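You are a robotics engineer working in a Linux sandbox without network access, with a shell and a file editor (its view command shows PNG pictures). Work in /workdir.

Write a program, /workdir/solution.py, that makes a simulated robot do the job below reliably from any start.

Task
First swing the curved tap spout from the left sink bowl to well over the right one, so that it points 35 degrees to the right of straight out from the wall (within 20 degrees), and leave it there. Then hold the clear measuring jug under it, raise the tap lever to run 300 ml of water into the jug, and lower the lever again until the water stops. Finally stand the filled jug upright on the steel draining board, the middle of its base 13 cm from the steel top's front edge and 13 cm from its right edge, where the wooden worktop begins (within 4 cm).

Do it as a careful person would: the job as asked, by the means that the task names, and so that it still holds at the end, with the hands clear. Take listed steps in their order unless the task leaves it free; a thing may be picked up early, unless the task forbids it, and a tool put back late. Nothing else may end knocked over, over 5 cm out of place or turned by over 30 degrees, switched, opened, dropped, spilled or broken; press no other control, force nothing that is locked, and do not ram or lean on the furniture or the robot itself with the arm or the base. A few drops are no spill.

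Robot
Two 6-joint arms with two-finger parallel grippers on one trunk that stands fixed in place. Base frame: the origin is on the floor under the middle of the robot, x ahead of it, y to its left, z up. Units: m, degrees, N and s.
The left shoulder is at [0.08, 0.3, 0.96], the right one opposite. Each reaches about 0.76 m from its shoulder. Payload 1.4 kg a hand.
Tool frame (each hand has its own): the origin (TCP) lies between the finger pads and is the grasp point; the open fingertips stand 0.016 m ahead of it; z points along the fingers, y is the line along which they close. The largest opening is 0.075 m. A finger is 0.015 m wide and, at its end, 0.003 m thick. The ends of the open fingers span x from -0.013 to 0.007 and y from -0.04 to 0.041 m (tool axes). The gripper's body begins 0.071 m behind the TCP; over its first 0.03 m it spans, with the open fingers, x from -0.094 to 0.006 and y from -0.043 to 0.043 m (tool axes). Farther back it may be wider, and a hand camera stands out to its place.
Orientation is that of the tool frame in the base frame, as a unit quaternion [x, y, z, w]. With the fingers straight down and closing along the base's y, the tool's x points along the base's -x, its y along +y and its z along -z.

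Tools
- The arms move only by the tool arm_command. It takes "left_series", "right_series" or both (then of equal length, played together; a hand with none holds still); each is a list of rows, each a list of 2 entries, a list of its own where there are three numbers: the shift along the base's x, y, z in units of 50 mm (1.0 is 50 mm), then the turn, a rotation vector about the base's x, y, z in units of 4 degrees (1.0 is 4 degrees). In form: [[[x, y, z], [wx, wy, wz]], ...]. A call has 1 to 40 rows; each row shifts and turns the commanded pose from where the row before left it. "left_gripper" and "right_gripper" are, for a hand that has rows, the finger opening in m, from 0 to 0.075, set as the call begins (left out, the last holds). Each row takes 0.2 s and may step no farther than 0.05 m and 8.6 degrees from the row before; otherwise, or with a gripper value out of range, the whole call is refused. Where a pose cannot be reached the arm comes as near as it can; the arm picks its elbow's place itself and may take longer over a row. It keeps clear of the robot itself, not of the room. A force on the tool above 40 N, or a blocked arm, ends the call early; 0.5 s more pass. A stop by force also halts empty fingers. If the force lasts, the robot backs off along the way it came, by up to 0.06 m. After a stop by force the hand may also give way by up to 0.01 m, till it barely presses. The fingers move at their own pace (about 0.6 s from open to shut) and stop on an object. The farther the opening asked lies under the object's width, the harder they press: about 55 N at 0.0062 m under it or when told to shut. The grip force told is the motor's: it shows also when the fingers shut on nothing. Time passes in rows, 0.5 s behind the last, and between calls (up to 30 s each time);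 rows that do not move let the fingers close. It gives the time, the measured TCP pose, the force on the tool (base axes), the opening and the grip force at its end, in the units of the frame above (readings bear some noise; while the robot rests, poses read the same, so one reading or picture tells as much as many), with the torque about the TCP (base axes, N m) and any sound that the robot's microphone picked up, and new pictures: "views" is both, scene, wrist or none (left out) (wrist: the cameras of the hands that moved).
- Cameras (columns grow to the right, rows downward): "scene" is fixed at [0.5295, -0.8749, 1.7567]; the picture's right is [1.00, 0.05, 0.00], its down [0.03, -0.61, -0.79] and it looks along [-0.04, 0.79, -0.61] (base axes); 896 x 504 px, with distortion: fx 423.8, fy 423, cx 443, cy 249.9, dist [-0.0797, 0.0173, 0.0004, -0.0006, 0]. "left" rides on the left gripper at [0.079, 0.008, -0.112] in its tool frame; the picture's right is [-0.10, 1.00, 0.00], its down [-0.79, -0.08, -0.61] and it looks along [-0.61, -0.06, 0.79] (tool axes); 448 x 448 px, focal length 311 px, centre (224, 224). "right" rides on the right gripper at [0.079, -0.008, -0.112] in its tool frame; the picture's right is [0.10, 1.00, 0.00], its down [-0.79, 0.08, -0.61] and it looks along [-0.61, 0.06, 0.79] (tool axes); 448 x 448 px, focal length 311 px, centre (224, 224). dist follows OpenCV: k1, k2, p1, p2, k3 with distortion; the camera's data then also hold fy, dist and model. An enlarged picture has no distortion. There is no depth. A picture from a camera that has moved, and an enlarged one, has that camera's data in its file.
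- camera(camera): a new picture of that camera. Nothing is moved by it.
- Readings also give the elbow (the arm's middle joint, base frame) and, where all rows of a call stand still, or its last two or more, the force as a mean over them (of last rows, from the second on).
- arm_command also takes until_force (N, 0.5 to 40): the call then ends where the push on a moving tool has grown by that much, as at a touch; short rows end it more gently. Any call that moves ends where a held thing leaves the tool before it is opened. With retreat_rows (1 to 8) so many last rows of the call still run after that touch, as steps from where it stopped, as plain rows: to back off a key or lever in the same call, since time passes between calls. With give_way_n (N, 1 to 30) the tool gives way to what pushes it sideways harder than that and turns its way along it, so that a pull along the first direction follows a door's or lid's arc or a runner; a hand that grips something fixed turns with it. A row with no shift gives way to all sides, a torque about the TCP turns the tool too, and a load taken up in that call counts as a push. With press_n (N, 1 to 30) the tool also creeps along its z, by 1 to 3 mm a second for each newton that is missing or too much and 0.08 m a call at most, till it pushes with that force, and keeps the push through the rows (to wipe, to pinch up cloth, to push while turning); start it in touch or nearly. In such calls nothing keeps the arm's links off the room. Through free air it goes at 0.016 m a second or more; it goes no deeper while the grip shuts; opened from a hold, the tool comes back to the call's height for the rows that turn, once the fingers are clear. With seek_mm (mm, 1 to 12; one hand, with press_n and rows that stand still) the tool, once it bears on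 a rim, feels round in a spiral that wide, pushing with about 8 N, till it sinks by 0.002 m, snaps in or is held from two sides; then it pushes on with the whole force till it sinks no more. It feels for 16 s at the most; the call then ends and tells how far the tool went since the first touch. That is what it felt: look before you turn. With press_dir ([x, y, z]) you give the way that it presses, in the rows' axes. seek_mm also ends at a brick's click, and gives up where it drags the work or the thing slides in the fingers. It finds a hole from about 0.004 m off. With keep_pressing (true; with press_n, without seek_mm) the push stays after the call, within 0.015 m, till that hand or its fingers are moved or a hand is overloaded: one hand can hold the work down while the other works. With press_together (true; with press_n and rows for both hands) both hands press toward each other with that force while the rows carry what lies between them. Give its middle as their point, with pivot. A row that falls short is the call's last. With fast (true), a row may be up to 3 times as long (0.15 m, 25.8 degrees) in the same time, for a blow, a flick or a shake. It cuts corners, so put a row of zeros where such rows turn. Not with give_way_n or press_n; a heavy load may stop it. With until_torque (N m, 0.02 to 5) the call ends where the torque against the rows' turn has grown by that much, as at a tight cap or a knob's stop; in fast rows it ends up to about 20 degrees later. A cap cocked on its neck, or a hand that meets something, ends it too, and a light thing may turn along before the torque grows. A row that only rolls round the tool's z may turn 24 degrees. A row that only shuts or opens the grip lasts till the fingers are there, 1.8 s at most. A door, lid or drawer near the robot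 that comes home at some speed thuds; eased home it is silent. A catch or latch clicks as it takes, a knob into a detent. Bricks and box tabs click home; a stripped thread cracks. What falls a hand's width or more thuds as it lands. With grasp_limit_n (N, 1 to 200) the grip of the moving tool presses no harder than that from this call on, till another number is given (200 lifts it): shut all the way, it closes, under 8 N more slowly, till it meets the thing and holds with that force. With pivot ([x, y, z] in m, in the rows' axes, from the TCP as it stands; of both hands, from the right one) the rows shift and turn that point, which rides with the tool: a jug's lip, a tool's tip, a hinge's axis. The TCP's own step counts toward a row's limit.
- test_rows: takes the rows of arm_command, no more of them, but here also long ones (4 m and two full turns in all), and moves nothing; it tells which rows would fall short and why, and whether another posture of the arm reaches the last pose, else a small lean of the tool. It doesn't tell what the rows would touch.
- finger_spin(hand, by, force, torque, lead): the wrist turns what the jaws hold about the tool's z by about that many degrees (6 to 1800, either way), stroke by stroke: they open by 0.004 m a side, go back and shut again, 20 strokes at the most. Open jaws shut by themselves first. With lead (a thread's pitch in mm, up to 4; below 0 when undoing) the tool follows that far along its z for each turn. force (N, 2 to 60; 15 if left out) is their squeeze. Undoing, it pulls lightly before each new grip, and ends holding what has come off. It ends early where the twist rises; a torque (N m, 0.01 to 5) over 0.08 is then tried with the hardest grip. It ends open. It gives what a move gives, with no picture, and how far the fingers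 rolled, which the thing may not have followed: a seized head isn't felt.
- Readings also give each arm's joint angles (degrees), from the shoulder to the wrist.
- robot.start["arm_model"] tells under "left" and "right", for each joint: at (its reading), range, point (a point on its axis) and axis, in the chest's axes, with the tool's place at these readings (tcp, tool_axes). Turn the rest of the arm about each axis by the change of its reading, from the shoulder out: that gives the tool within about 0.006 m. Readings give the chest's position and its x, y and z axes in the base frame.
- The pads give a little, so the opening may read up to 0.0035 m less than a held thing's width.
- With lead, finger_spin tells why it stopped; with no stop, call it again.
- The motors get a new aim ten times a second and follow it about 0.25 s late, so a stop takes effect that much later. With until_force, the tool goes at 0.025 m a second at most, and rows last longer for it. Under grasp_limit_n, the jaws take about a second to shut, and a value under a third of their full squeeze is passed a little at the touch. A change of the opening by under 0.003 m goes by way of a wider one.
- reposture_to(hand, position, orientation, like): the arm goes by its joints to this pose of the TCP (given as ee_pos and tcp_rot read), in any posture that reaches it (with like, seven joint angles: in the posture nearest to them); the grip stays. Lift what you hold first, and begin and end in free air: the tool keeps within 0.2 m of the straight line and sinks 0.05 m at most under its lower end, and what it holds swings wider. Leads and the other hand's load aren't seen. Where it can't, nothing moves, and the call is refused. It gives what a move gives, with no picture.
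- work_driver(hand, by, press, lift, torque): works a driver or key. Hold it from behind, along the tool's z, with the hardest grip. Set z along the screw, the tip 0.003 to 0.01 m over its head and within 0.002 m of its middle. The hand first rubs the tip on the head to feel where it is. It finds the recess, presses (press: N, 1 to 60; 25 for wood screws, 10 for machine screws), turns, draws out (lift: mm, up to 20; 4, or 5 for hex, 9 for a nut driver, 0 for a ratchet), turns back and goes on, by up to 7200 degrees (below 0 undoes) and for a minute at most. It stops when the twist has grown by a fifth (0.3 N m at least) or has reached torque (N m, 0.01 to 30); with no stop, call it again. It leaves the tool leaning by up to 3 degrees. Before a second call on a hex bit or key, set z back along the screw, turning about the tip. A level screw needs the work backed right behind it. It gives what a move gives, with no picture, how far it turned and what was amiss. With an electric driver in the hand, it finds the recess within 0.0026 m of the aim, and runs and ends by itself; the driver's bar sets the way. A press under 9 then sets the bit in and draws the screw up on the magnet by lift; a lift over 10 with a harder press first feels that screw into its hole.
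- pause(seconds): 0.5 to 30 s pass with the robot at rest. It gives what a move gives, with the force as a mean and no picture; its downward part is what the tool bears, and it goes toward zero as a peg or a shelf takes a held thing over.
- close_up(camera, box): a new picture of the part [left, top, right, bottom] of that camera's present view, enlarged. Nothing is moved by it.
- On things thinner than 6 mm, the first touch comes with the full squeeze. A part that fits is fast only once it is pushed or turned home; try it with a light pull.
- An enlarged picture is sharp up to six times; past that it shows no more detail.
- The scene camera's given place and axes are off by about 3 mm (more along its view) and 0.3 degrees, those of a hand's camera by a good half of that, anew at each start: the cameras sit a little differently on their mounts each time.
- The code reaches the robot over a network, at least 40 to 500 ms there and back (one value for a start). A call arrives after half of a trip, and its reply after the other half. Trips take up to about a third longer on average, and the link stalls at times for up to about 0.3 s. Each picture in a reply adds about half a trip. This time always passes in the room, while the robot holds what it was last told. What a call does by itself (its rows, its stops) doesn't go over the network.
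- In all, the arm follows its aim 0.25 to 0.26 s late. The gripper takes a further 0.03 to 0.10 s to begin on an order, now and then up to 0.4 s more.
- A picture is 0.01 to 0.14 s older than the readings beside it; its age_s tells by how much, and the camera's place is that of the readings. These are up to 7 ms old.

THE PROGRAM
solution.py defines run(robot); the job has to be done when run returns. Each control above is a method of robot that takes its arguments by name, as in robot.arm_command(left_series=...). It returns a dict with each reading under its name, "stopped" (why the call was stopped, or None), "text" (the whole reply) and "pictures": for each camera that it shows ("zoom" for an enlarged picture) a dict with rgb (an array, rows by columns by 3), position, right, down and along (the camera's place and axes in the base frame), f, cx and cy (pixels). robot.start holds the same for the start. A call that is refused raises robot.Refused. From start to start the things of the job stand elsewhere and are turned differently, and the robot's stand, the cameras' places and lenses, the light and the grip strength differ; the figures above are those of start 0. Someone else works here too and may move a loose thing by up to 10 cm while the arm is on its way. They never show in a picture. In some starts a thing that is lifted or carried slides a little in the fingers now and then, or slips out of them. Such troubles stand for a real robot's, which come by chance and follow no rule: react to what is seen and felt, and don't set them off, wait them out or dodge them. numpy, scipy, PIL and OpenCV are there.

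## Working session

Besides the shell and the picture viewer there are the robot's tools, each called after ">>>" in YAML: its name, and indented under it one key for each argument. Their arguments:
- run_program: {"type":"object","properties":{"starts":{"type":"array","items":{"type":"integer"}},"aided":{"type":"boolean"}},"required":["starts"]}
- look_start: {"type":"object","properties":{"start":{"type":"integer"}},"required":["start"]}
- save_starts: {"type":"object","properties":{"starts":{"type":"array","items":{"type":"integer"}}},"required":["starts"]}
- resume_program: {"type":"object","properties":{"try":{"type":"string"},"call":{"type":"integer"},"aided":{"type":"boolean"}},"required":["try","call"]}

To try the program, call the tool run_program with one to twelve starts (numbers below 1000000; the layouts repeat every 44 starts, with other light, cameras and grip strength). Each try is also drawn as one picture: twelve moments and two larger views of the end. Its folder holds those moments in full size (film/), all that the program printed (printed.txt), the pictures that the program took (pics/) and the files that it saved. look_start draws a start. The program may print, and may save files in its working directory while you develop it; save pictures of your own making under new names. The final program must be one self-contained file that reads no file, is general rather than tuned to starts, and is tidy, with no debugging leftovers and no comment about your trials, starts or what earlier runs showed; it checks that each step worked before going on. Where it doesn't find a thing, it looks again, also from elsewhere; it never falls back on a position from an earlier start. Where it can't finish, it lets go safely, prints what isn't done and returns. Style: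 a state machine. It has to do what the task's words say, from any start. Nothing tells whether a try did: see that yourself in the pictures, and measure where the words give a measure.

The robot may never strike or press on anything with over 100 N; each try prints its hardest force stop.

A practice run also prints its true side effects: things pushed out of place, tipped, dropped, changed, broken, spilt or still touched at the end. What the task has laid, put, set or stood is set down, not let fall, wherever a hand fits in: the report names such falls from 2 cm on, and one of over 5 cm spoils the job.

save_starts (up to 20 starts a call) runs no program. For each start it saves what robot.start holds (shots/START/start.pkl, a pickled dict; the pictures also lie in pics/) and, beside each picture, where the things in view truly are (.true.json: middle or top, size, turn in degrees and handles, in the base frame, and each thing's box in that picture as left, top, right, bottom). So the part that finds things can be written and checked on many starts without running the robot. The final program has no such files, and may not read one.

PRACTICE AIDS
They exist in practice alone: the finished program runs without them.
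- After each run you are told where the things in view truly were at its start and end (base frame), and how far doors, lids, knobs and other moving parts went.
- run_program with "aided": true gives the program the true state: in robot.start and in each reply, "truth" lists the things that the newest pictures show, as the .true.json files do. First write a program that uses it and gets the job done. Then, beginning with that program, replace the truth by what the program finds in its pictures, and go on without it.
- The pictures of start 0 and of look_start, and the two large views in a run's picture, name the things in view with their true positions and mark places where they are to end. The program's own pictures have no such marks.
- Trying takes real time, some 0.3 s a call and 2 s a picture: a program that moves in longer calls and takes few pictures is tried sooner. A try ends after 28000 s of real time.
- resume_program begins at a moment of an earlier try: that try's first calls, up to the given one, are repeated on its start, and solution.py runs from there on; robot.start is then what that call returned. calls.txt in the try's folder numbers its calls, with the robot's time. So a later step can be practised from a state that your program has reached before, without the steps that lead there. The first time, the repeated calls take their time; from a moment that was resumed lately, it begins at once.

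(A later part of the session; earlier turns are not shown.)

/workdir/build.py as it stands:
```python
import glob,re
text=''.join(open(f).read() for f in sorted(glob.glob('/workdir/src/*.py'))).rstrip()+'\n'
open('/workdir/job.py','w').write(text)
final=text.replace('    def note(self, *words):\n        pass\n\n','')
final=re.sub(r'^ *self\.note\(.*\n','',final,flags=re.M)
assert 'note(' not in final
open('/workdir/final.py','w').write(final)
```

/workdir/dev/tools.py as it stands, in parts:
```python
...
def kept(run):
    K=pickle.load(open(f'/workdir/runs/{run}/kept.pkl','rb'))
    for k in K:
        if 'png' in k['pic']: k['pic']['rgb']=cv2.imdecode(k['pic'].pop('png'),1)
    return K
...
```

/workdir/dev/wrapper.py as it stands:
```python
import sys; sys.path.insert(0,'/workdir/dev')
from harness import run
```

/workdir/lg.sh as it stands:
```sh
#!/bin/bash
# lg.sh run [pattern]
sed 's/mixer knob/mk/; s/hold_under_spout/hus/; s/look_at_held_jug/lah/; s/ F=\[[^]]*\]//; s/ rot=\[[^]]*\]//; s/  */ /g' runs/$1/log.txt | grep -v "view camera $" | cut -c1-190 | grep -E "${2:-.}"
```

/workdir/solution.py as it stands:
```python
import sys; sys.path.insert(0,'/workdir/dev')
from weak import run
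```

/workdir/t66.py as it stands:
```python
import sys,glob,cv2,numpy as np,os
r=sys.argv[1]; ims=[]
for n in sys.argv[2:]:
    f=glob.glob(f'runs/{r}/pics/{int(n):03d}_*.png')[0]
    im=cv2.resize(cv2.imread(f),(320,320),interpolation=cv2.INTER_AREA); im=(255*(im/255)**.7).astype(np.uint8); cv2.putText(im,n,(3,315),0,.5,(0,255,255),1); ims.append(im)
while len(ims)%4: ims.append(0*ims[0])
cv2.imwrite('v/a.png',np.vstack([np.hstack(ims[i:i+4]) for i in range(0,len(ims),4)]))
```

```bash
cd /workdir && python3 - <<'EOF'
import sys; sys.path.insert(0,'dev')
from tools import *
F={}
for f in sorted(glob.glob('runs/0[345]*/kept.pkl')):
    if f[5:8] in('035','036','037','044','045','055','056','057'):
        v=[k['read']['right_finger_force'] for k in pickle.load(open(f,'rb')) if k['held'] is not None]
        if v: F[f[5:-9]]=(min(v),max(v))
print(len(F),sorted(F.items(),key=lambda e:e[1])[:4],max(F.values()))
EOF
python3 build.py; cp final.py solution.py; cp final.py dev/final_058.py; awk 'length>120' solution.py; python3 -m pyflakes solution.py 2>&1 | head; grep -n "note\|open(\|pickle" solution.py; wc -l solution.py; diff dev/final_051.py solution.py | head -150
```

```text
65 [('055_start49', (49.3, 50.4)), ('045_start49', (49.4, 50.6)), ('044_start49', (49.4, 50.9)), ('057_start5', (49.5, 50.5))] (59.8, 60.6)
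python3.13: No module named pyflakes
1338 solution.py
79a80
> FULL_SQUEEZE, LIGHT_SQUEEZE = 200, 4  # N
247c248
<     def follow(self, orders, grip=None):
---
>     def follow(self, orders, grip=None, squeeze=FULL_SQUEEZE):
249c250
<         options, path = {} if grip is None else {f"{self.side}_gripper": grip}, [self.told]
---
>         options, path = {} if grip is None else {f"{self.side}_gripper": grip, "grasp_limit_n": squeeze}, [self.told]
288c289
<         """Takes the tool to the pose with all joints turning evenly."""
---
>         """Takes the empty hand to the pose through free air, with all joints turning evenly."""
289a291,292
>         if np.linalg.norm(chain(self.told)[0].p - chain(self.read_joints)[0].p) > 0.012:
>             self.told = self.read_joints  # a stop has shifted the commanded pose
309,310c312,313
<     def set_grip(self, opening):
<         self.follow([self.told] * 3, grip=opening)
---
>     def set_grip(self, opening, squeeze=FULL_SQUEEZE):
>         self.follow([self.told] * 3, opening, squeeze)
620c623
<     return np.r_[base, split(floor, 16), split(RIM[18:55], 24), wall_shape(eye), handle_shape(eye), SCALE]
---
>     return np.r_[base, split(floor, 16), split(RIM, 48), wall_shape(eye), handle_shape(eye), SCALE]
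693,694c696,697
<     for tip in np.arange(-20, 5, 1.5):
<         tipped = seat + [0.0003 * tip, 0, 0, 0, tip, 0]
---
>     for tip, twist in product(np.arange(4, min(-60 - seat[4], 0), -1.5), (-4, 0, 4)):
>         tipped = seat + [0.0003 * max(tip, -15), 0, 0, np.radians(tip) * twist / 2, tip, twist]
704c707
<     for _ in range(8):
---
>     for _ in range(12):
706c709
<         score[(np.abs(slides - start) < [1, 1, 0.004, 1, 4, 1]).all(1)] = -1
---
>         score[(np.abs(slides - start) < [1, 1, 0.004, 9, 4, 9]).all(1)] = -1
762a766
> ROOMY_SPOT = np.array([-0.25, -0.5, BOARD_Z])  # here the arm can also hold its hand level
770c774
< CARRY_HEIGHT = 0.034
---
> CARRY_HEIGHT = 0.062  # a jug that tips a little in the fingers still clears the board
775c779
< MOST_VISITS = 10
---
> MOST_VISITS = 15
843,847d846
<     def least_lean(self):
<         """How far the held jug has to lean away from the hand, so that the soft wrist can lift it without stalling."""
<         return np.clip(16 * (self.weight - 4.1), -10, 20) - min(self.seat[4], 0)
< 
<     @property
849c848,849
<         return self.seat is not None and 0.012 < self.jug_arm.gap < 0.026
---
>         arm = self.jug_arm
>         return self.seat is not None and 0.012 < arm.gap < 0.026 and arm.reading("finger_force") > 3 * LIGHT_SQUEEZE
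981,984c981,990
<     def lifted(self, spot, azimuth):
<         """The jug as it is carried over that spot, with its handle toward the azimuth."""
<         jug = upright([*spot[:2], BOARD_Z + CARRY_HEIGHT], azimuth)
<         return jug.turned(-max(self.least_lean, 0) * jug.R[:, 1], jug.place(-JUG_RADIUS * AHEAD))
---
>     def least_lean(self, weight):
>         """How far the jug has to lean away from the hand, for the soft wrist to lift the weight without stalling
>         and for the hand's camera to stay off the board."""
>         return np.clip(16 * (weight - 4.1), -10, 20) - 0.6 * min(self.seat[4], 0)
> 
>     def lifted(self, spot, azimuth, height=CARRY_HEIGHT):
>         """The held jug at that height over the spot, with its handle toward the azimuth."""
>         jug = upright([*spot[:2], BOARD_Z + height], azimuth)
>         lean = max(self.least_lean(self.weight if height > 0 else 0.0), 0)
>         return jug.turned(-lean * jug.R[:, 1], jug.place(-JUG_RADIUS * AHEAD))
997c1003
<             lean = max(min(500 * (0.016 - short), 0), self.least_lean)
---
>             lean = max(min(500 * (0.016 - short), 0), self.least_lean(self.weight))
1279,1284c1285,1287
<         """Carries the jug out from under the spout and over to its place, and lowers it until the board bears it."""
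<         arm = self.jug_arm
<         azimuth = max((arm.bearing(GOAL) + 180 + off for off in (-22, -28, 22, 28)),
<                       key=lambda azimuth: min(self.handle_ease(upright(GOAL, azimuth)), 15))
<         self.see_held_jug()
<         self.carry(self.lifted(GOAL, azimuth), via=self.over_bowl() if self.in_bowl else None)
---
>         """Carries the jug to its place (if it hangs askew, to a roomier one) and lowers it until the board bears it.
> 
>         The grip is eased for the last of the way, so that the handle can turn in it until the base lies flat."""
1286c1289,1297
<         self.carry(self.lifted(GOAL, azimuth).shifted(-0.014 * UP), 0.01, 0.008)
---
>         arm, tip = self.jug_arm, self.seat[4]
>         spot = GOAL if tip > -17 else ROOMY_SPOT
>         azimuth = max((arm.bearing(spot) + 180 + off for off in (-22, -28, 22, 28)),
>                       key=lambda azimuth: min(self.handle_ease(upright(spot, azimuth)), 15))
>         self.carry(self.lifted(spot, azimuth), via=self.over_bowl() if self.in_bowl else None)
>         seen = self.see_held_jug() or self.see_held_jug()
>         if abs(self.seat[4] - tip) > 8:
>             return self.stand_jug
>         self.carry(self.lifted(spot, azimuth, 0.02), 0.01, 0.008 if seen else None)
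1288c1299,1302
<         arm.glide(upright(GOAL - 0.002 * UP, azimuth) @ self.held.inverse(), 0.005)
---
>         arm.glide(self.lifted(spot, azimuth, -0.002) @ self.held.inverse(), 0.005)
>         arm.set_grip(0.0, LIGHT_SQUEEZE)
>         self.seat[4] = 0.0
>         arm.glide(upright(spot, azimuth) @ self.held.inverse(), 0.012)
```

>>> run_program:
  starts: [258,259,260,261,262,263,264,265,266,267,268]

```text
start 258: the program ran to its end; ended at 184 s after 77 calls; force stops 0; side effects: none; picture: runs/058_start258/film.png
truly, at the start (base frame, m): tap spout middle [0.753, 0.164, 1.173], turned to -45.0 degrees (shut 35.0, open -45.0); measuring jug middle [0.4, -0.42, 0.969], turned -173.0 degrees; steel draining board top [0.515, -0.37, 0.897], turned -90.0 degrees; power button middle [0.331, -0.564, 0.79], slid to -0.0 (shut 0.0, open 0.002)
truly, at the end (base frame, m): tap spout middle [0.748, 0.098, 1.173], turned to 35.1 degrees (shut 35.0, open -45.0); measuring jug middle [0.423, -0.412, 0.969], turned 140.0 degrees; steel draining board top [0.515, -0.37, 0.897], turned -90.0 degrees
truly, parts that move: tap spout turns from 35 (shut) to -45 (open) degrees: -45 at the start, -45 to 35.1 on the way, 35.1 at the end; power button slides from 0 (shut) to 2 (open) mm: -0 at the start, -0 to -0 on the way, -0 at the end; tap lever turns from 0 (shut) to 32 (open) degrees: 0 at the start, 0 to 18.2 on the way, -0 at the end; tap mixer knob turns from 0 (shut) to 60 (open) degrees: 0 at the start, -2.1 to 0 on the way, -2.1 at the end
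Done. Water seen in the jug: 297 ml.

start 259: the program ran to its end; ended at 210 s after 93 calls; force stops 0; side effects: none; picture: runs/058_start259/film.png
truly, at the start (base frame, m): tap spout middle [0.753, 0.364, 1.173], turned to -45.0 degrees (shut 35.0, open -45.0); measuring jug middle [0.44, -0.108, 0.969], turned 102.0 degrees; steel draining board top [0.515, -0.17, 0.897], turned -90.0 degrees; power button middle [0.331, -0.363, 0.79], slid to -0.0 (shut 0.0, open 0.002)
truly, at the end (base frame, m): tap spout middle [0.747, 0.299, 1.173], turned to 33.1 degrees (shut 35.0, open -45.0); measuring jug middle [0.421, -0.221, 0.969], turned 170.0 degrees; steel draining board top [0.515, -0.17, 0.897], turned -90.0 degrees; tap lever middle [0.791, 0.387, 1.007], turned to -0.0 degrees (shut 0.0, open 32.0)
truly, parts that move: tap spout turns from 35 (shut) to -45 (open) degrees: -45 at the start, -45 to 33.1 on the way, 33.1 at the end; power button slides from 0 (shut) to 2 (open) mm: -0 at the start, -0 to -0 on the way, -0 at the end; tap lever turns from 0 (shut) to 32 (open) degrees: 0 at the start, 0 to 19.1 on the way, -0 at the end; tap mixer knob turns from 0 (shut) to 60 (open) degrees: 0 at the start, -1 to 0 on the way, -0.9 at the end
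Done. Water seen in the jug: 301 ml.

start 260: the program ran to its end; ended at 336 s after 136 calls; force stops 0; side effects: none; picture: runs/058_start260/film.png
truly, at the start (base frame, m): tap spout middle [0.753, 0.114, 1.173], turned to -45.0 degrees (shut 35.0, open -45.0); measuring jug middle [0.585, -0.328, 0.969], turned 90.0 degrees; steel draining board top [0.515, -0.42, 0.897], turned -90.0 degrees; power button middle [0.331, -0.614, 0.79], slid to -0.0 (shut 0.0, open 0.002)
truly, at the end (base frame, m): tap spout middle [0.747, 0.048, 1.173], turned to 34.5 degrees (shut 35.0, open -45.0); measuring jug middle [0.424, -0.46, 0.969], turned 133.0 degrees; steel draining board top [0.515, -0.42, 0.897], turned -90.0 degrees
truly, parts that move: tap spout turns from 35 (shut) to -45 (open) degrees: -45 at the start, -45 to 34.5 on the way, 34.5 at the end; power button slides from 0 (shut) to 2 (open) mm: -0 at the start, -0 to -0 on the way, -0 at the end; tap lever turns from 0 (shut) to 32 (open) degrees: 0 at the start, 0 to 18.6 on the way, -0 at the end; tap mixer knob turns from 0 (shut) to 60 (open) degrees: 0 at the start, -1.6 to 0 on the way, -1.3 at the end
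Done. Water seen in the jug: 299 ml.

start 261: the program ran to its end; ended at 225 s after 94 calls; force stops 0; side effects: none; picture: runs/058_start261/film.png
truly, at the start (base frame, m): tap spout middle [0.753, 0.364, 1.173], turned to -45.0 degrees (shut 35.0, open -45.0); measuring jug middle [0.575, -0.168, 0.969], turned 141.0 degrees; steel draining board top [0.515, -0.17, 0.897], turned -90.0 degrees; power button middle [0.331, -0.363, 0.79], slid to -0.0 (shut 0.0, open 0.002); tumbler middle [0.52, -0.61, 0.946], turned -90.0 degrees
truly, at the end (base frame, m): tap spout middle [0.748, 0.298, 1.173], turned to 35.0 degrees (shut 35.0, open -45.0); measuring jug middle [0.42, -0.218, 0.969], turned 169.0 degrees; steel draining board top [0.515, -0.17, 0.897], turned -90.0 degrees; tap lever middle [0.79, 0.387, 1.007], turned to -0.0 degrees (shut 0.0, open 32.0)
truly, parts that move: tap spout turns from 35 (shut) to -45 (open) degrees: -45 at the start, -45 to 35 on the way, 35 at the end; power button slides from 0 (shut) to 2 (open) mm: -0 at the start, -0 to -0 on the way, -0 at the end; tap lever turns from 0 (shut) to 32 (open) degrees: 0 at the start, 0 to 18.6 on the way, -0 at the end; tap mixer knob turns from 0 (shut) to 60 (open) degrees: 0 at the start, -0.7 to 0.2 on the way, -0.4 at the end
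Done. Water seen in the jug: 300 ml.

start 262: the program ran to its end; ended at 295 s after 135 calls; force stops 1, the hardest at 40 N; side effects: none; picture: runs/058_start262/film.png
truly, at the start (base frame, m): tap spout middle [0.753, 0.114, 1.173], turned to -45.0 degrees (shut 35.0, open -45.0); measuring jug middle [0.446, -0.357, 0.969], turned 17.0 degrees; steel draining board top [0.515, -0.42, 0.897], turned -90.0 degrees; power button middle [0.331, -0.614, 0.79], slid to -0.0 (shut 0.0, open 0.002); tap mixer knob middle [0.79, 0.143, 0.96], turned to 0.0 degrees (shut 0.0, open 60.0); tap lever middle [0.79, 0.137, 1.007], turned to 0.0 degrees (shut 0.0, open 32.0); wire drying rack middle [0.675, 0.603, 0.907], turned -90.0 degrees; left sink door middle [0.344, 0.366, 0.503], turned to 0.0 degrees (shut 0.0, open 105.0)
truly, at the end (base frame, m): tap spout middle [0.747, 0.049, 1.173], turned to 33.4 degrees (shut 35.0, open -45.0); measuring jug middle [0.421, -0.464, 0.969], turned 135.0 degrees; steel draining board top [0.515, -0.42, 0.897], turned -90.0 degrees
truly, parts that move: tap spout turns from 35 (shut) to -45 (open) degrees: -45 at the start, -60 to 33.4 on the way, 33.4 at the end; power button slides from 0 (shut) to 2 (open) mm: -0 at the start, -0 to -0 on the way, -0 at the end; tap mixer knob turns from 0 (shut) to 60 (open) degrees: 0 at the start, -1.1 to 0 on the way, -0.9 at the end; tap lever turns from 0 (shut) to 32 (open) degrees: 0 at the start, 0 to 17.5 on the way, -0 at the end; left sink door turns from 0 (shut) to 105 (open) degrees: 0 at the start, 0 to 0 on the way, 0 at the end
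Done. Water seen in the jug: 297 ml.

start 263: the program ran to its end; ended at 15 s after 6 calls; force stops 0; side effects: none; picture: runs/058_start263/film.png
truly, at the start (base frame, m): tap spout middle [0.753, -0.136, 1.173], turned to -45.0 degrees (shut 35.0, open -45.0); measuring jug middle [0.573, -0.588, 0.969], turned -174.0 degrees; steel draining board top [0.515, -0.67, 0.897], turned -90.0 degrees; sink plug middle [0.52, 0.59, 0.915], turned -90.0 degrees; tap mixer knob middle [0.79, -0.107, 0.96], turned to 0.0 degrees (shut 0.0, open 60.0); tap lever middle [0.79, -0.113, 1.007], turned to 0.0 degrees (shut 0.0, open 32.0); dish soap bottle middle [0.863, -0.236, 0.987], turned -43.0 degrees; sponge cloth middle [0.797, -0.571, 0.899]; bottle cap middle [0.863, -0.236, 1.07], turned -43.0 degrees; right sink door middle [0.344, -0.445, 0.503], turned to 0.0 degrees (shut 0.0, open 105.0); dish soap bottle middle [0.895, -0.176, 0.984], turned -52.0 degrees; scouring sponge middle [0.857, -0.547, 0.924]
truly, at the end (base frame, m): tap spout middle [0.753, -0.136, 1.173], turned to -45.0 degrees (shut 35.0, open -45.0); measuring jug middle [0.573, -0.588, 0.969], turned -174.0 degrees; steel draining board top [0.515, -0.67, 0.897], turned -90.0 degrees; wire drying rack middle [0.675, 0.353, 0.907], turned -90.0 degrees
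truly, parts that move: tap spout turns from 35 (shut) to -45 (open) degrees: -45 at the start, -45 to -45 on the way, -45 at the end; tap mixer knob turns from 0 (shut) to 60 (open) degrees: 0 at the start, 0 to 0 on the way, 0 at the end; tap lever turns from 0 (shut) to 32 (open) degrees: 0 at the start, 0 to 0 on the way, 0 at the end; right sink door turns from 0 (shut) to 105 (open) degrees: 0 at the start, 0 to 0 on the way, 0 at the end
Can't go on: the lever is far out of the free hand's reach.
Not done: swinging the spout over the right bowl; running 300 ml into the jug; standing the jug at its place on the board. Water seen in the jug: 0 ml.

start 264: the program ran to its end; ended at 367 s after 140 calls; force stops 0; side effects: none; picture: runs/058_start264/film.png
truly, at the start (base frame, m): tap spout middle [0.753, 0.264, 1.173], turned to -45.0 degrees (shut 35.0, open -45.0); measuring jug middle [0.559, -0.337, 0.969], turned -93.0 degrees; steel draining board top [0.515, -0.27, 0.897], turned -90.0 degrees; power button middle [0.331, -0.463, 0.79], slid to -0.0 (shut 0.0, open 0.002)
truly, at the end (base frame, m): tap spout middle [0.747, 0.198, 1.173], turned to 34.6 degrees (shut 35.0, open -45.0); measuring jug middle [0.421, -0.32, 0.969], turned 155.0 degrees; steel draining board top [0.515, -0.27, 0.897], turned -90.0 degrees; tap lever middle [0.791, 0.287, 1.007], turned to -0.0 degrees (shut 0.0, open 32.0)
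truly, parts that move: tap spout turns from 35 (shut) to -45 (open) degrees: -45 at the start, -45 to 34.6 on the way, 34.6 at the end; power button slides from 0 (shut) to 2 (open) mm: -0 at the start, -0 to -0 on the way, -0 at the end; tap lever turns from 0 (shut) to 32 (open) degrees: 0 at the start, 0 to 18 on the way, -0 at the end; tap mixer knob turns from 0 (shut) to 60 (open) degrees: 0 at the start, -0.7 to 0.2 on the way, -0.6 at the end
Done. Water seen in the jug: 301 ml.

start 265: the program ran to its end; ended at 239 s after 90 calls; force stops 0; side effects: none; picture: runs/058_start265/film.png
truly, at the start (base frame, m): tap spout middle [0.753, 0.364, 1.173], turned to -45.0 degrees (shut 35.0, open -45.0); measuring jug middle [0.469, -0.202, 0.969], turned 77.0 degrees; power button middle [0.331, -0.363, 0.79], slid to -0.0 (shut 0.0, open 0.002)
truly, at the end (base frame, m): tap spout middle [0.747, 0.298, 1.173], turned to 34.1 degrees (shut 35.0, open -45.0); measuring jug middle [0.42, -0.218, 0.969], turned 170.0 degrees; steel draining board top [0.515, -0.17, 0.897], turned -90.0 degrees; tap lever middle [0.79, 0.387, 1.007], turned to 0.0 degrees (shut 0.0, open 32.0)
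truly, parts that move: tap spout turns from 35 (shut) to -45 (open) degrees: -45 at the start, -45 to 34.1 on the way, 34.1 at the end; power button slides from 0 (shut) to 2 (open) mm: -0 at the start, -0 to -0 on the way, -0 at the end; tap lever turns from 0 (shut) to 32 (open) degrees: 0 at the start, 0 to 0 on the way, 0 at the end; tap mixer knob turns from 0 (shut) to 60 (open) degrees: 0 at the start, 0 to 0 on the way, 0 at the end
Can't go on: the fingertips don't get round the lever.
Not done: running 300 ml into the jug; standing the jug at its place on the board. Water seen in the jug: 0 ml.

start 266: the program ran to its end; ended at 274 s after 103 calls; force stops 0; side effects: none; picture: runs/058_start266/film.png
truly, at the start (base frame, m): tap spout middle [0.753, 0.114, 1.173], turned to -45.0 degrees (shut 35.0, open -45.0); measuring jug middle [0.528, -0.5, 0.969], turned 136.0 degrees; steel draining board top [0.515, -0.42, 0.897], turned -90.0 degrees; power button middle [0.331, -0.614, 0.79], slid to -0.0 (shut 0.0, open 0.002)
truly, at the end (base frame, m): tap spout middle [0.747, 0.048, 1.173], turned to 34.5 degrees (shut 35.0, open -45.0); measuring jug middle [0.424, -0.454, 0.969], turned 133.0 degrees; steel draining board top [0.515, -0.42, 0.897], turned -90.0 degrees
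truly, parts that move: tap spout turns from 35 (shut) to -45 (open) degrees: -45 at the start, -45 to 34.5 on the way, 34.5 at the end; power button slides from 0 (shut) to 2 (open) mm: -0 at the start, -0 to -0 on the way, -0 at the end; tap lever turns from 0 (shut) to 32 (open) degrees: 0 at the start, 0 to 19.1 on the way, -0 at the end; tap mixer knob turns from 0 (shut) to 60 (open) degrees: 0 at the start, -1.3 to 0 on the way, -1.2 at the end
Done. Water seen in the jug: 300 ml.

start 267: the program ran to its end; ended at 256 s after 116 calls; force stops 0; side effects: none; picture: runs/058_start267/film.png
truly, at the start (base frame, m): tap spout middle [0.753, 0.114, 1.173], turned to -45.0 degrees (shut 35.0, open -45.0); measuring jug middle [0.505, -0.46, 0.969], turned 50.0 degrees; steel draining board top [0.515, -0.42, 0.897], turned -90.0 degrees; power button middle [0.331, -0.614, 0.79], slid to -0.0 (shut 0.0, open 0.002)
truly, at the end (base frame, m): tap spout middle [0.747, 0.049, 1.173], turned to 32.9 degrees (shut 35.0, open -45.0); measuring jug middle [0.423, -0.459, 0.969], turned 134.0 degrees; steel draining board top [0.515, -0.42, 0.897], turned -90.0 degrees
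truly, parts that move: tap spout turns from 35 (shut) to -45 (open) degrees: -45 at the start, -45 to 32.9 on the way, 32.9 at the end; power button slides from 0 (shut) to 2 (open) mm: -0 at the start, -0 to -0 on the way, -0 at the end; tap lever turns from 0 (shut) to 32 (open) degrees: 0 at the start, 0 to 19.1 on the way, -0 at the end; tap mixer knob turns from 0 (shut) to 60 (open) degrees: 0 at the start, -2.5 to 0 on the way, -2.3 at the end
Done. Water seen in the jug: 304 ml.

start 268: the program ran to its end; ended at 224 s after 93 calls; force stops 0; side effects: none; picture: runs/058_start268/film.png
truly, at the start (base frame, m): tap spout middle [0.753, 0.114, 1.173], turned to -45.0 degrees (shut 35.0, open -45.0); measuring jug middle [0.41, -0.476, 0.969], turned -124.0 degrees; steel draining board top [0.515, -0.42, 0.897], turned -90.0 degrees; power button middle [0.331, -0.614, 0.79], slid to -0.0 (shut 0.0, open 0.002)
truly, at the end (base frame, m): tap spout middle [0.747, 0.048, 1.173], turned to 34.5 degrees (shut 35.0, open -45.0); measuring jug middle [0.422, -0.46, 0.969], turned 134.0 degrees; steel draining board top [0.515, -0.42, 0.897], turned -90.0 degrees
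truly, parts that move: tap spout turns from 35 (shut) to -45 (open) degrees: -45 at the start, -45 to 34.5 on the way, 34.5 at the end; power button slides from 0 (shut) to 2 (open) mm: -0 at the start, -0 to -0 on the way, -0 at the end; tap lever turns from 0 (shut) to 32 (open) degrees: 0 at the start, 0 to 18.7 on the way, -0 at the end; tap mixer knob turns from 0 (shut) to 60 (open) degrees: 0 at the start, -2.4 to 0 on the way, -2 at the end
Done. Water seen in the jug: 304 ml.
```

```bash
cd /workdir; head -50 runs/058_start262/calls.txt | tr '\n' ';'; ls runs/058_start262/pics | head -30 | tr '\n' ' '; ls runs | grep -E "start(42|86|218|6|50|226)$"
```

```text
1 0.1 s camera;2 3.3 s arm_command;3 6.7 s arm_command;4 6.8 s camera;5 12.7 s arm_command;6 12.8 s camera;7 19.1 s arm_command;8 19.1 s camera;9 20.9 s arm_command;10 21.0 s camera;11 24.5 s arm_command;12 24.5 s camera;13 26.8 s arm_command;14 31.1 s arm_command;15 33.5 s arm_command;16 33.5 s camera;17 36.8 s arm_command;18 36.8 s camera;19 39.8 s arm_command;20 41.1 s arm_command;21 49.7 s arm_command;22 51.9 s arm_command;23 53.7 s arm_command;24 57.6 s arm_command;25 59.8 s arm_command;26 59.8 s camera;27 62.0 s arm_command;28 62.0 s close_up;29 65.5 s arm_command;30 65.6 s camera;31 65.9 s close_up;32 69.8 s arm_command;33 69.9 s camera;34 70.2 s close_up;35 72.3 s arm_command;36 74.2 s arm_command;37 76.1 s arm_command;38 77.8 s arm_command;39 82.7 s arm_command;40 84.8 s arm_command;41 86.3 s arm_command;42 90.4 s arm_command;43 94.5 s arm_command;44 94.6 s camera;45 94.9 s close_up;46 98.6 s arm_command;47 98.6 s camera;48 98.9 s close_up;49 100.9 s arm_command;50 102.8 s arm_command;000_left.json 000_left.png 000_right.json 000_right.png 000_scene.json 000_scene.png 001_scene.json 001_scene.png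 005_left.json 005_left.png 008_right.json 008_right.png 011_left.json 011_left.png 013_left.json 013_left.png 016_left.json 016_left.png 021_left.json 021_left.png 024_left.json 024_left.png 034_left.json 034_left.png 036_zoom.json 036_zoom.png 039_right.json 039_right.png 040_zoom.json 040_zoom.png 013_start6
017_start6
021_start6
028_start6
037_start42
040_start50
047_start218
048_start226
```

View /workdir/runs/058_start262/film.png

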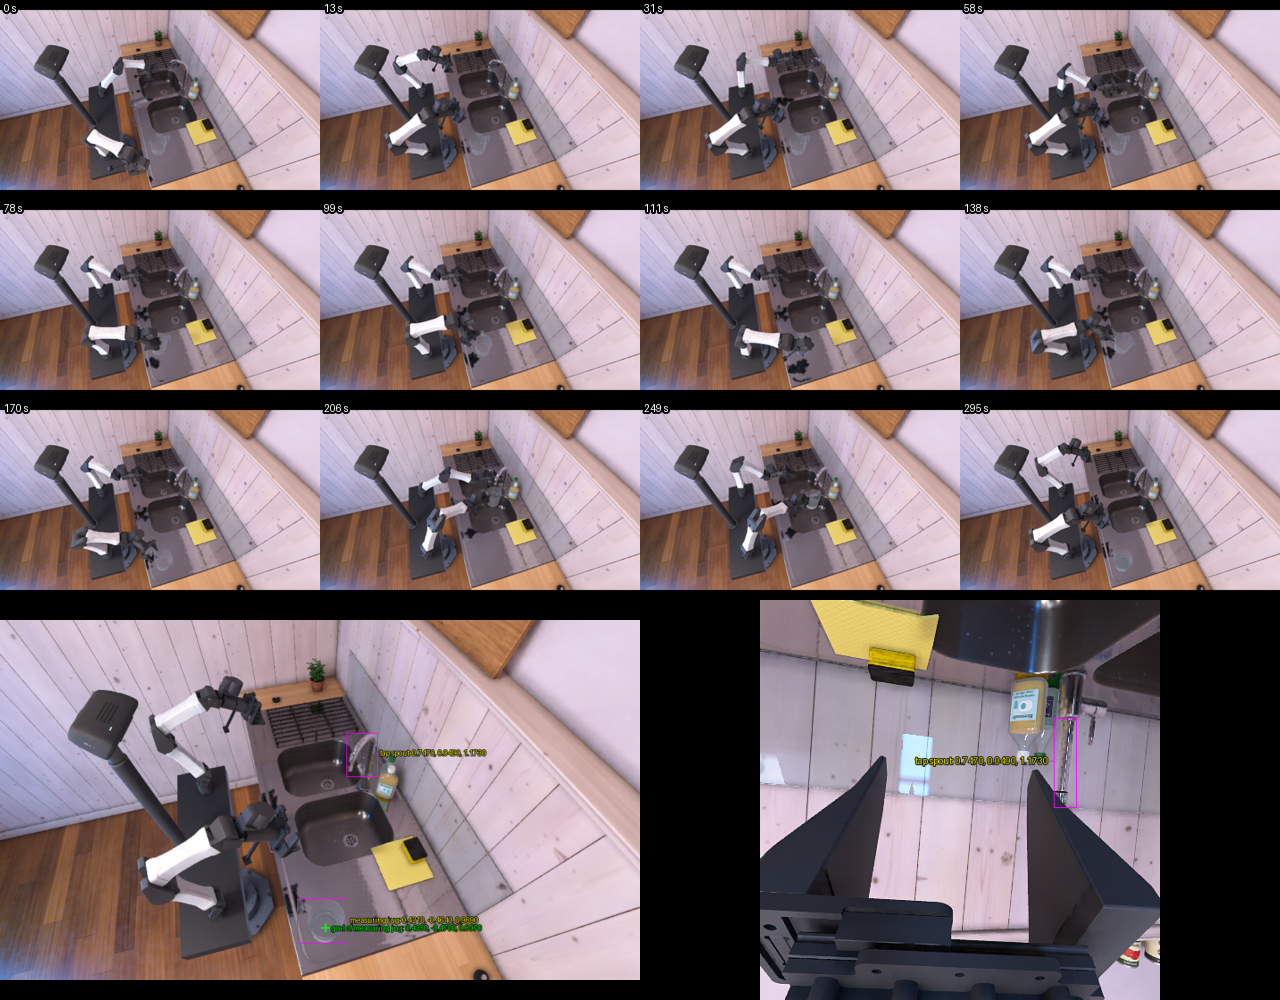

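```bash
cd /workdir && cp dev/wrapper.py solution.py && python3 t66.py 058_start262 5 11 13 16 21 24
```

```text
(no output)
```

View /workdir/v/a.png

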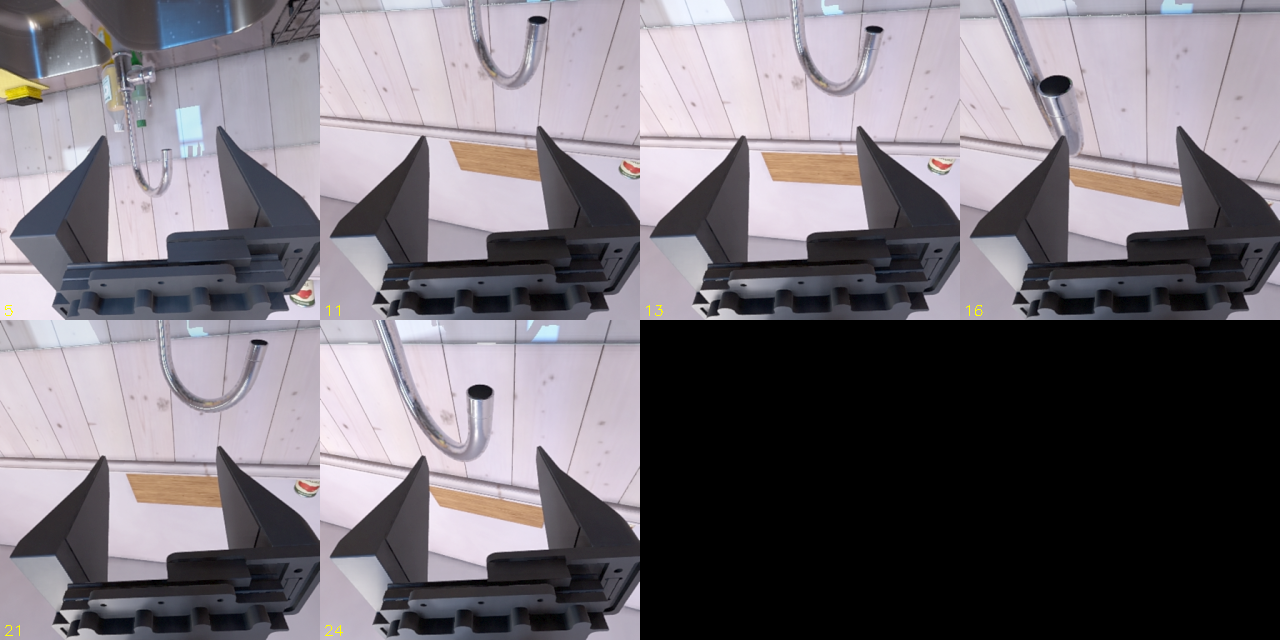

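>>> run_program:
  starts: [262,260,264]
  aided: true

```text
start 262: the program ran to its end; ended at 281 s after 134 calls; force stops 0; side effects: none; picture: runs/059_start262/film.png
truly, at the start (base frame, m): tap spout middle [0.753, 0.114, 1.173], turned to -45.0 degrees (shut 35.0, open -45.0); measuring jug middle [0.446, -0.357, 0.969], turned 17.0 degrees; steel draining board top [0.515, -0.42, 0.897], turned -90.0 degrees; power button middle [0.331, -0.614, 0.79], slid to -0.0 (shut 0.0, open 0.002); tap mixer knob middle [0.79, 0.143, 0.96], turned to 0.0 degrees (shut 0.0, open 60.0); tap lever middle [0.79, 0.137, 1.007], turned to 0.0 degrees (shut 0.0, open 32.0); wire drying rack middle [0.675, 0.603, 0.907], turned -90.0 degrees; left sink door middle [0.344, 0.366, 0.503], turned to 0.0 degrees (shut 0.0, open 105.0)
truly, at the end (base frame, m): tap spout middle [0.753, 0.114, 1.173], turned to -45.0 degrees (shut 35.0, open -45.0); measuring jug middle [0.446, -0.357, 0.969], turned 17.0 degrees; steel draining board top [0.515, -0.42, 0.897], turned -90.0 degrees; bottle cap middle [0.863, 0.014, 1.07], turned -43.0 degrees; tap lever middle [0.79, 0.137, 1.007], turned to 0.0 degrees (shut 0.0, open 32.0); bottle cap middle [0.895, 0.074, 1.064], turned -52.0 degrees; tap mixer knob middle [0.79, 0.143, 0.96], turned to 0.0 degrees (shut 0.0, open 60.0); dish soap bottle middle [0.863, 0.014, 0.987], turned -43.0 degrees; dish soap bottle middle [0.895, 0.074, 0.984], turned -52.0 degrees
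truly, parts that move: tap spout turns from 35 (shut) to -45 (open) degrees: -45 at the start, -45 to -45 on the way, -45 at the end; power button slides from 0 (shut) to 2 (open) mm: -0 at the start, -0 to -0 on the way, -0 at the end; tap mixer knob turns from 0 (shut) to 60 (open) degrees: 0 at the start, 0 to 0 on the way, 0 at the end; tap lever turns from 0 (shut) to 32 (open) degrees: 0 at the start, 0 to 0 on the way, 0 at the end; left sink door turns from 0 (shut) to 105 (open) degrees: 0 at the start, 0 to 0 on the way, 0 at the end
Can't go on: check spout was tried too often.
Not done: swinging the spout over the right bowl; running 300 ml into the jug; standing the jug at its place on the board. Water seen in the jug: 0 ml.

start 260: the program ran to its end; ended at 219 s after 92 calls; force stops 0; side effects: none; picture: runs/059_start260/film.png
truly, at the start (base frame, m): tap spout middle [0.753, 0.114, 1.173], turned to -45.0 degrees (shut 35.0, open -45.0); measuring jug middle [0.585, -0.328, 0.969], turned 90.0 degrees; steel draining board top [0.515, -0.42, 0.897], turned -90.0 degrees; power button middle [0.331, -0.614, 0.79], slid to -0.0 (shut 0.0, open 0.002)
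truly, at the end (base frame, m): tap spout middle [0.747, 0.048, 1.173], turned to 34.5 degrees (shut 35.0, open -45.0); measuring jug middle [0.426, -0.455, 0.969], turned 134.0 degrees; steel draining board top [0.515, -0.42, 0.897], turned -90.0 degrees
truly, parts that move: tap spout turns from 35 (shut) to -45 (open) degrees: -45 at the start, -45 to 34.5 on the way, 34.5 at the end; power button slides from 0 (shut) to 2 (open) mm: -0 at the start, -0 to -0 on the way, -0 at the end; tap lever turns from 0 (shut) to 32 (open) degrees: 0 at the start, 0 to 18.6 on the way, -0 at the end; tap mixer knob turns from 0 (shut) to 60 (open) degrees: 0 at the start, -1.9 to 0 on the way, -1.7 at the end
Done. Water seen in the jug: 297 ml.

start 264: the program ran to its end; ended at 264 s after 104 calls; force stops 0; side effects: none; picture: runs/059_start264/film.png
truly, at the start (base frame, m): tap spout middle [0.753, 0.264, 1.173], turned to -45.0 degrees (shut 35.0, open -45.0); measuring jug middle [0.559, -0.337, 0.969], turned -93.0 degrees; steel draining board top [0.515, -0.27, 0.897], turned -90.0 degrees; power button middle [0.331, -0.463, 0.79], slid to -0.0 (shut 0.0, open 0.002)
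truly, at the end (base frame, m): tap spout middle [0.747, 0.198, 1.173], turned to 34.7 degrees (shut 35.0, open -45.0); measuring jug middle [0.419, -0.316, 0.969], turned 154.0 degrees; steel draining board top [0.515, -0.27, 0.897], turned -90.0 degrees; tap lever middle [0.791, 0.287, 1.007], turned to -0.0 degrees (shut 0.0, open 32.0)
truly, parts that move: tap spout turns from 35 (shut) to -45 (open) degrees: -45 at the start, -45 to 34.7 on the way, 34.7 at the end; power button slides from 0 (shut) to 2 (open) mm: -0 at the start, -0 to -0 on the way, -0 at the end; tap lever turns from 0 (shut) to 32 (open) degrees: 0 at the start, 0 to 19 on the way, -0 at the end; tap mixer knob turns from 0 (shut) to 60 (open) degrees: 0 at the start, -0.9 to 0 on the way, -0.9 at the end
Done. Water seen in the jug: 299 ml.
```

```bash
cd /workdir && ./lg.sh 059_start262 | head -60 | cut -c1-170; echo; ./lg.sh 037_start42 | head -26 | cut -c1-170
```

```text
#1 locate_sink camera TRUE jug [-0.357 -0.438] yaw 17.0 tilt 0 foot 0.897 spout -45.0 mk 0.0 lever 0.0
 > sink 0.3 [ 0.794 0.086 -0.001]
#2 t=3.3 place_hands/glide l at=[-0.263 0.213 0.994] err=[ 0 0 -3] dq=[ 0.7 -0.7 0.4 -0. ] gap=0.0751 
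#3 t=6.7 place_hands/swing l at=[-0.408 0.16 1.152] err=[ -2 1 -10] dq=[ 0.3 1.1 0.4 -0.4] gap=0.0751 
#4 place_hands/look/view camera TRUE jug [-0.357 -0.438] yaw 17.0 tilt 0 foot 0.897 spout -45.0 mk 0.0 lever 0.0
 > look left 0.24 [-13. 5. -12.] [ 2.3 -1. 0.1] [-0.2 1.6 1.9]
#5 t=12.6 place_hands/swing r at=[-0.417 -0.291 1.158] err=[-1 -2 -4] dq=[0.1 0.2 0.6 0.2] gap=0.0748 
#6 place_hands/look/view camera TRUE jug [-0.357 -0.438] yaw 17.0 tilt 0 foot 0.897 spout -45.0 mk 0.0 lever 0.0
 > look right 0.28 [-5. 13. 18.] [ 1.7 -5.1 0.5] [-5.2 0.3 -0.2]
#7 t=18.9 check_spout/swing l at=[-0.298 0.09 1.154] err=[-1 2 4] dq=[-0.4 -0.5 0.7 0.3] gap=0.0751 
#8 check_spout/look/view camera TRUE jug [-0.357 -0.438] yaw 17.0 tilt 0 foot 0.897 spout -45.0 mk 0.0 lever 0.0
 > look left 0.28 [-9. 4. -4.] [-0.5 -1.2 -0.4]
 > spout -61.7 0.08
#9 t=20.8 check_spout/swing l at=[-0.309 0.048 1.147] err=[-3 1 -3] dq=[-0.5 1. -0.4 0. ] gap=0.0751 
#10 check_spout/look/view camera TRUE jug [-0.357 -0.438] yaw 17.0 tilt 0 foot 0.897 spout -45.0 mk 0.0 lever 0.0
 > look left 0.25 [-1. 0. 3.] [-0.5 -0.3 0.1]
 > spout -6.9 0.15
#11 t=22.9 swing_spout/glide l at=[-0.23 0.026 1.159] err=[-4 -1 -3] dq=[-0.6 0.6 0.7 0.6] gap=0.0751 
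#12 swing_spout/look/view camera TRUE jug [-0.357 -0.438] yaw 17.0 tilt 0 foot 0.897 spout -45.0 mk 0.0 lever 0.0
 > look left 0.26 [ 0. -2. -1.] [ 0. 0.4 -0.3]
#13 t=25.5 swing_spout/glide l at=[-0.142 0.016 1.18 ] err=[-3 0 3] dq=[-0.8 1. -0.6 0.4] gap=0.0751 
#14 t=26.8 swing_spout/glide l at=[-0.143 -0.007 1.182] err=[-2 2 4] dq=[-0.7 0.7 -0.7 -0.1] gap=0.0751 
#15 t=31.7 swing_spout l at=[-0.127 -0.105 1.172] err=[0 2 4] dq=[ 0. -0.8 0.6 0.1] gap=0.0751 
#16 t=32.9 swing_spout/glide l at=[-0.114 -0.086 1.168] err=[ 2 -2 -7] dq=[ 2. -2.8 1.5 0.4] gap=0.0751 
#17 t=36.5 swing_spout/glide l at=[-0.207 -0.077 1.156] err=[ 3 -1 -5] dq=[ 0.6 -0.5 0.8 -0.4] gap=0.0751 
#18 t=38.7 check_spout/swing l at=[-0.305 0.045 1.153] err=[ 1 -2 3] dq=[ 0.4 -0.4 -0.7 0.5] gap=0.0751 
#19 check_spout/look/view camera TRUE jug [-0.357 -0.438] yaw 17.0 tilt 0 foot 0.897 spout -45.0 mk 0.0 lever 0.0
 > look left 0.27 [-2. 0. -1.] [-0.2 -0.3 0. ]
 > spout -6.6 0.15
#20 t=40.8 swing_spout/glide l at=[-0.231 0.025 1.16 ] err=[-4 -1 -2] dq=[-0.8 1. 0.2 0.4] gap=0.0751 
#21 swing_spout/look/view camera TRUE jug [-0.357 -0.438] yaw 17.0 tilt 0 foot 0.897 spout -45.0 mk 0.0 lever 0.0
 > look left 0.27 [-1. -0. -7.] [0.2 0.4 0.1]
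#22 t=43.6 swing_spout/glide l at=[-0.142 0.015 1.182] err=[-3 -1 4] dq=[-0.6 0.4 -0.1 0.5] gap=0.0751 
#23 t=44.9 swing_spout/glide l at=[-0.143 -0.007 1.183] err=[-2 3 6] dq=[-0.7 0.1 0.1 -0.3] gap=0.0751 
#24 t=49.3 swing_spout l at=[-0.133 -0.101 1.173] err=[-2 3 8] dq=[-0.2 -1.3 1.2 0.2] gap=0.0751 
#25 t=50.6 swing_spout/glide l at=[-0.121 -0.083 1.171] err=[ 0 -2 -2] dq=[ 1. -1.8 1.1 0.4] gap=0.0751 
#26 t=54.2 swing_spout/glide l at=[-0.206 -0.077 1.153] err=[ 4 -1 -7] dq=[ 0.8 -0.4 0.5 -0.3] gap=0.0751 
#27 t=56.4 check_spout/swing l at=[-0.303 0.046 1.152] err=[ 3 -1 2] dq=[ 0.7 -0.6 -0.7 0.4] gap=0.0751 
#28 check_spout/look/view camera TRUE jug [-0.357 -0.438] yaw 17.0 tilt 0 foot 0.897 spout -45.0 mk 0.0 lever 0.0
 > look left 0.27 [ 1. -0. 2.] [-0.2 -0.7 0.1]
 > spout -7.0 0.15
#29 t=58.5 swing_spout/glide l at=[-0.23 0.027 1.161] err=[-4 -1 -1] dq=[-0.7 0.6 0.7 0.3] gap=0.0751 
#30 swing_spout/look/view camera TRUE jug [-0.357 -0.438] yaw 17.0 tilt 0 foot 0.897 spout -45.0 mk 0.0 lever 0.0
 > look left 0.26 [ 1. -1. -2.] [ 0.1 0.2 -0. ]
#31 t=61.3 swing_spout/glide l at=[-0.142 0.017 1.182] err=[-4 0 4] dq=[-0.9 0.7 -0.1 0.1] gap=0.0751 
#32 t=62.5 swing_spout/glide l at=[-0.143 -0.007 1.183] err=[-2 2 5] dq=[-0.7 0.2 0.3 -0.5] gap=0.0751 
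#33 t=67.2 swing_spout l at=[-0.132 -0.1 1.171] err=[-1 4 5] dq=[-0.6 -0. 0.4 0.4] gap=0.0751 
#34 t=68.5 swing_spout/glide l at=[-0.12 -0.082 1.167] err=[ 1 -1 -5] dq=[-0.1 1.5 -1.4 0.1] gap=0.0751 
#35 t=72.4 swing_spout/glide l at=[-0.206 -0.075 1.154] err=[ 4 0 -6] dq=[ 0.7 -0.6 0.9 -0.4] gap=0.0751 
#36 t=74.6 check_spout/swing l at=[-0.306 0.045 1.152] err=[ 1 -2 2] dq=[ 0.3 -0.2 -0.6 0.3] gap=0.0751 
#37 check_spout/look/view camera TRUE jug [-0.357 -0.438] yaw 17.0 tilt 0 foot 0.897 spout -45.0 mk 0.0 lever 0.0
 > look left 0.27 [-0. -0. 2.] [-0.2 -0.3 0. ]
 > spout -6.9 0.15
#38 t=76.6 swing_spout/glide l at=[-0.229 0.027 1.16 ] err=[-3 0 -2] dq=[-0.6 0.4 1.1 -0.1] gap=0.0751 
#39 swing_spout/look/view camera TRUE jug [-0.357 -0.438] yaw 17.0 tilt 0 foot 0.897 spout -45.0 mk 0.0 lever 0.0
 > look left 0.26 [ 0. -1. -3.] [-0. 0.1 0.1]
#40 t=79.4 swing_spout/glide l at=[-0.141 0.017 1.182] err=[-3 0 4] dq=[-0.7 0.6 -0.5 0.1] gap=0.0751 
#41 t=80.7 swing_spout/glide l at=[-0.143 -0.007 1.184] err=[-1 2 6] dq=[-0.5 -0.1 0.1 -0.4] gap=0.0751 
#42 t=85.5 swing_spout l at=[-0.13 -0.102 1.165] err=[1 2 0] dq=[ 1.3 -3.1 2.3 0.5] gap=0.0751 
#43 t=86.8 swing_spout/glide l at=[-0.119 -0.083 1.166] err=[ 2 -2 -6] dq=[ 1.8 -2.9 2.2 0. ] gap=0.0751 

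#1 locate_sink camera TRUE jug [-0.357 -0.438] yaw 17.0 tilt 0 foot 0.897 spout -45.0 mk 0.0 lever 0.0
 > sink 0.29 [ 0.799 0.079 -0.001]
#2 t=5.5 place_hands/glide l at=[-0.267 0.222 0.993] err=[-1 -1 -5] dq=[ 0.2 0.8 -0.3 -0.1] gap=0.0749 
#3 t=9.2 place_hands/swing l at=[-0.412 0.165 1.156] err=[-2 1 -6] dq=[ 0.2 0.4 0.7 -0.3] gap=0.0749 
#4 place_hands/look/view camera TRUE jug [-0.357 -0.438] yaw 17.0 tilt 0 foot 0.897 spout -45.0 mk 0.0 lever 0.0
 > look left 0.24 [-4. -1. 3.] [ 2. -3.2 0. ] [-2.5 1.5 2.1]
#5 t=22.0 place_hands/swing r at=[-0.418 -0.285 1.158] err=[ 0 0 -4] dq=[0.1 0.5 0. 0.1] gap=0.0751 
#6 place_hands/look/view camera TRUE jug [-0.358 -0.513] yaw 17.0 tilt 0 foot 0.897 spout -45.0 mk 0.0 lever 0.0
 > look right 0.27 [-1. 6. 21.] [ 2. -5.1 0.2] [-5.3 0.3 0.2]
#7 t=35.1 check_spout/swing l at=[-0.297 0.093 1.154] err=[0 3 4] dq=[-0.4 -0.7 1.1 0.2] gap=0.0749 
#8 check_spout/look/view camera TRUE jug [-0.358 -0.513] yaw 17.0 tilt 0 foot 0.897 spout -45.0 mk 0.0 lever 0.0
 > look left 0.32 [-3. 1. 8.] [-0.6 -1.2 -0.1]
 > spout -46.7 0.16
#9 t=39.3 swing_spout/glide l at=[-0.179 0.134 1.16 ] err=[-3 -1 -2] dq=[-0.8 0.6 1.2 0.6] gap=0.0749 
#10 swing_spout/look/view camera TRUE jug [-0.358 -0.513] yaw 17.0 tilt 0 foot 0.897 spout -45.0 mk 0.0 lever 0.0
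 > look left 0.36 [ 0. -2. 1.] [-0. -0.3 -0.2]
#11 t=43.3 swing_spout/glide l at=[-0.095 0.106 1.182] err=[-2 1 4] dq=[-0.6 0.4 -0.3 -0.3] gap=0.0749 
#12 t=45.2 swing_spout/glide l at=[-0.1 0.081 1.173] err=[ 2 0 -5] dq=[ 0.6 -0.4 0.2 -0.4] gap=0.0749 
#13 t=54.5 swing_spout l at=[-0.116 -0.101 1.184] err=[1 9 7] dq=[-0.4 -0.4 0.2 1.1] gap=0.0749 
#14 t=55.6 swing_spout l at=[-0.115 -0.105 1.183] err=[2 9 8] dq=[ 0.1 -1.5 0.7 0.5] gap=0.0749 
#15 t=58.6 swing_spout/glide l at=[-0.11 -0.089 1.165] err=[ 2 -2 -13] dq=[0.8 0.3 0.1 0.1] gap=0.0749 
#16 t=62.9 swing_spout/glide l at=[-0.207 -0.077 1.154] err=[ 3 -2 -7] dq=[ 0.9 -0.7 0.9 -0.4] gap=0.0749 
#17 t=65.6 check_spout/swing l at=[-0.295 0.089 1.152] err=[ 2 -1 2] dq=[ 0.5 -0.4 -0.7 0.5] gap=0.0749 
#18 check_spout/look/view camera TRUE jug [-0.358 -0.513] yaw 17.0 tilt 0 foot 0.897 spout 32.2 mk 0.0 lever 0.0
 > look left 0.36 [-1. -0. 2.] [ 0.1 -0.1 -0.1]
 > spout 33.9 0.25
```

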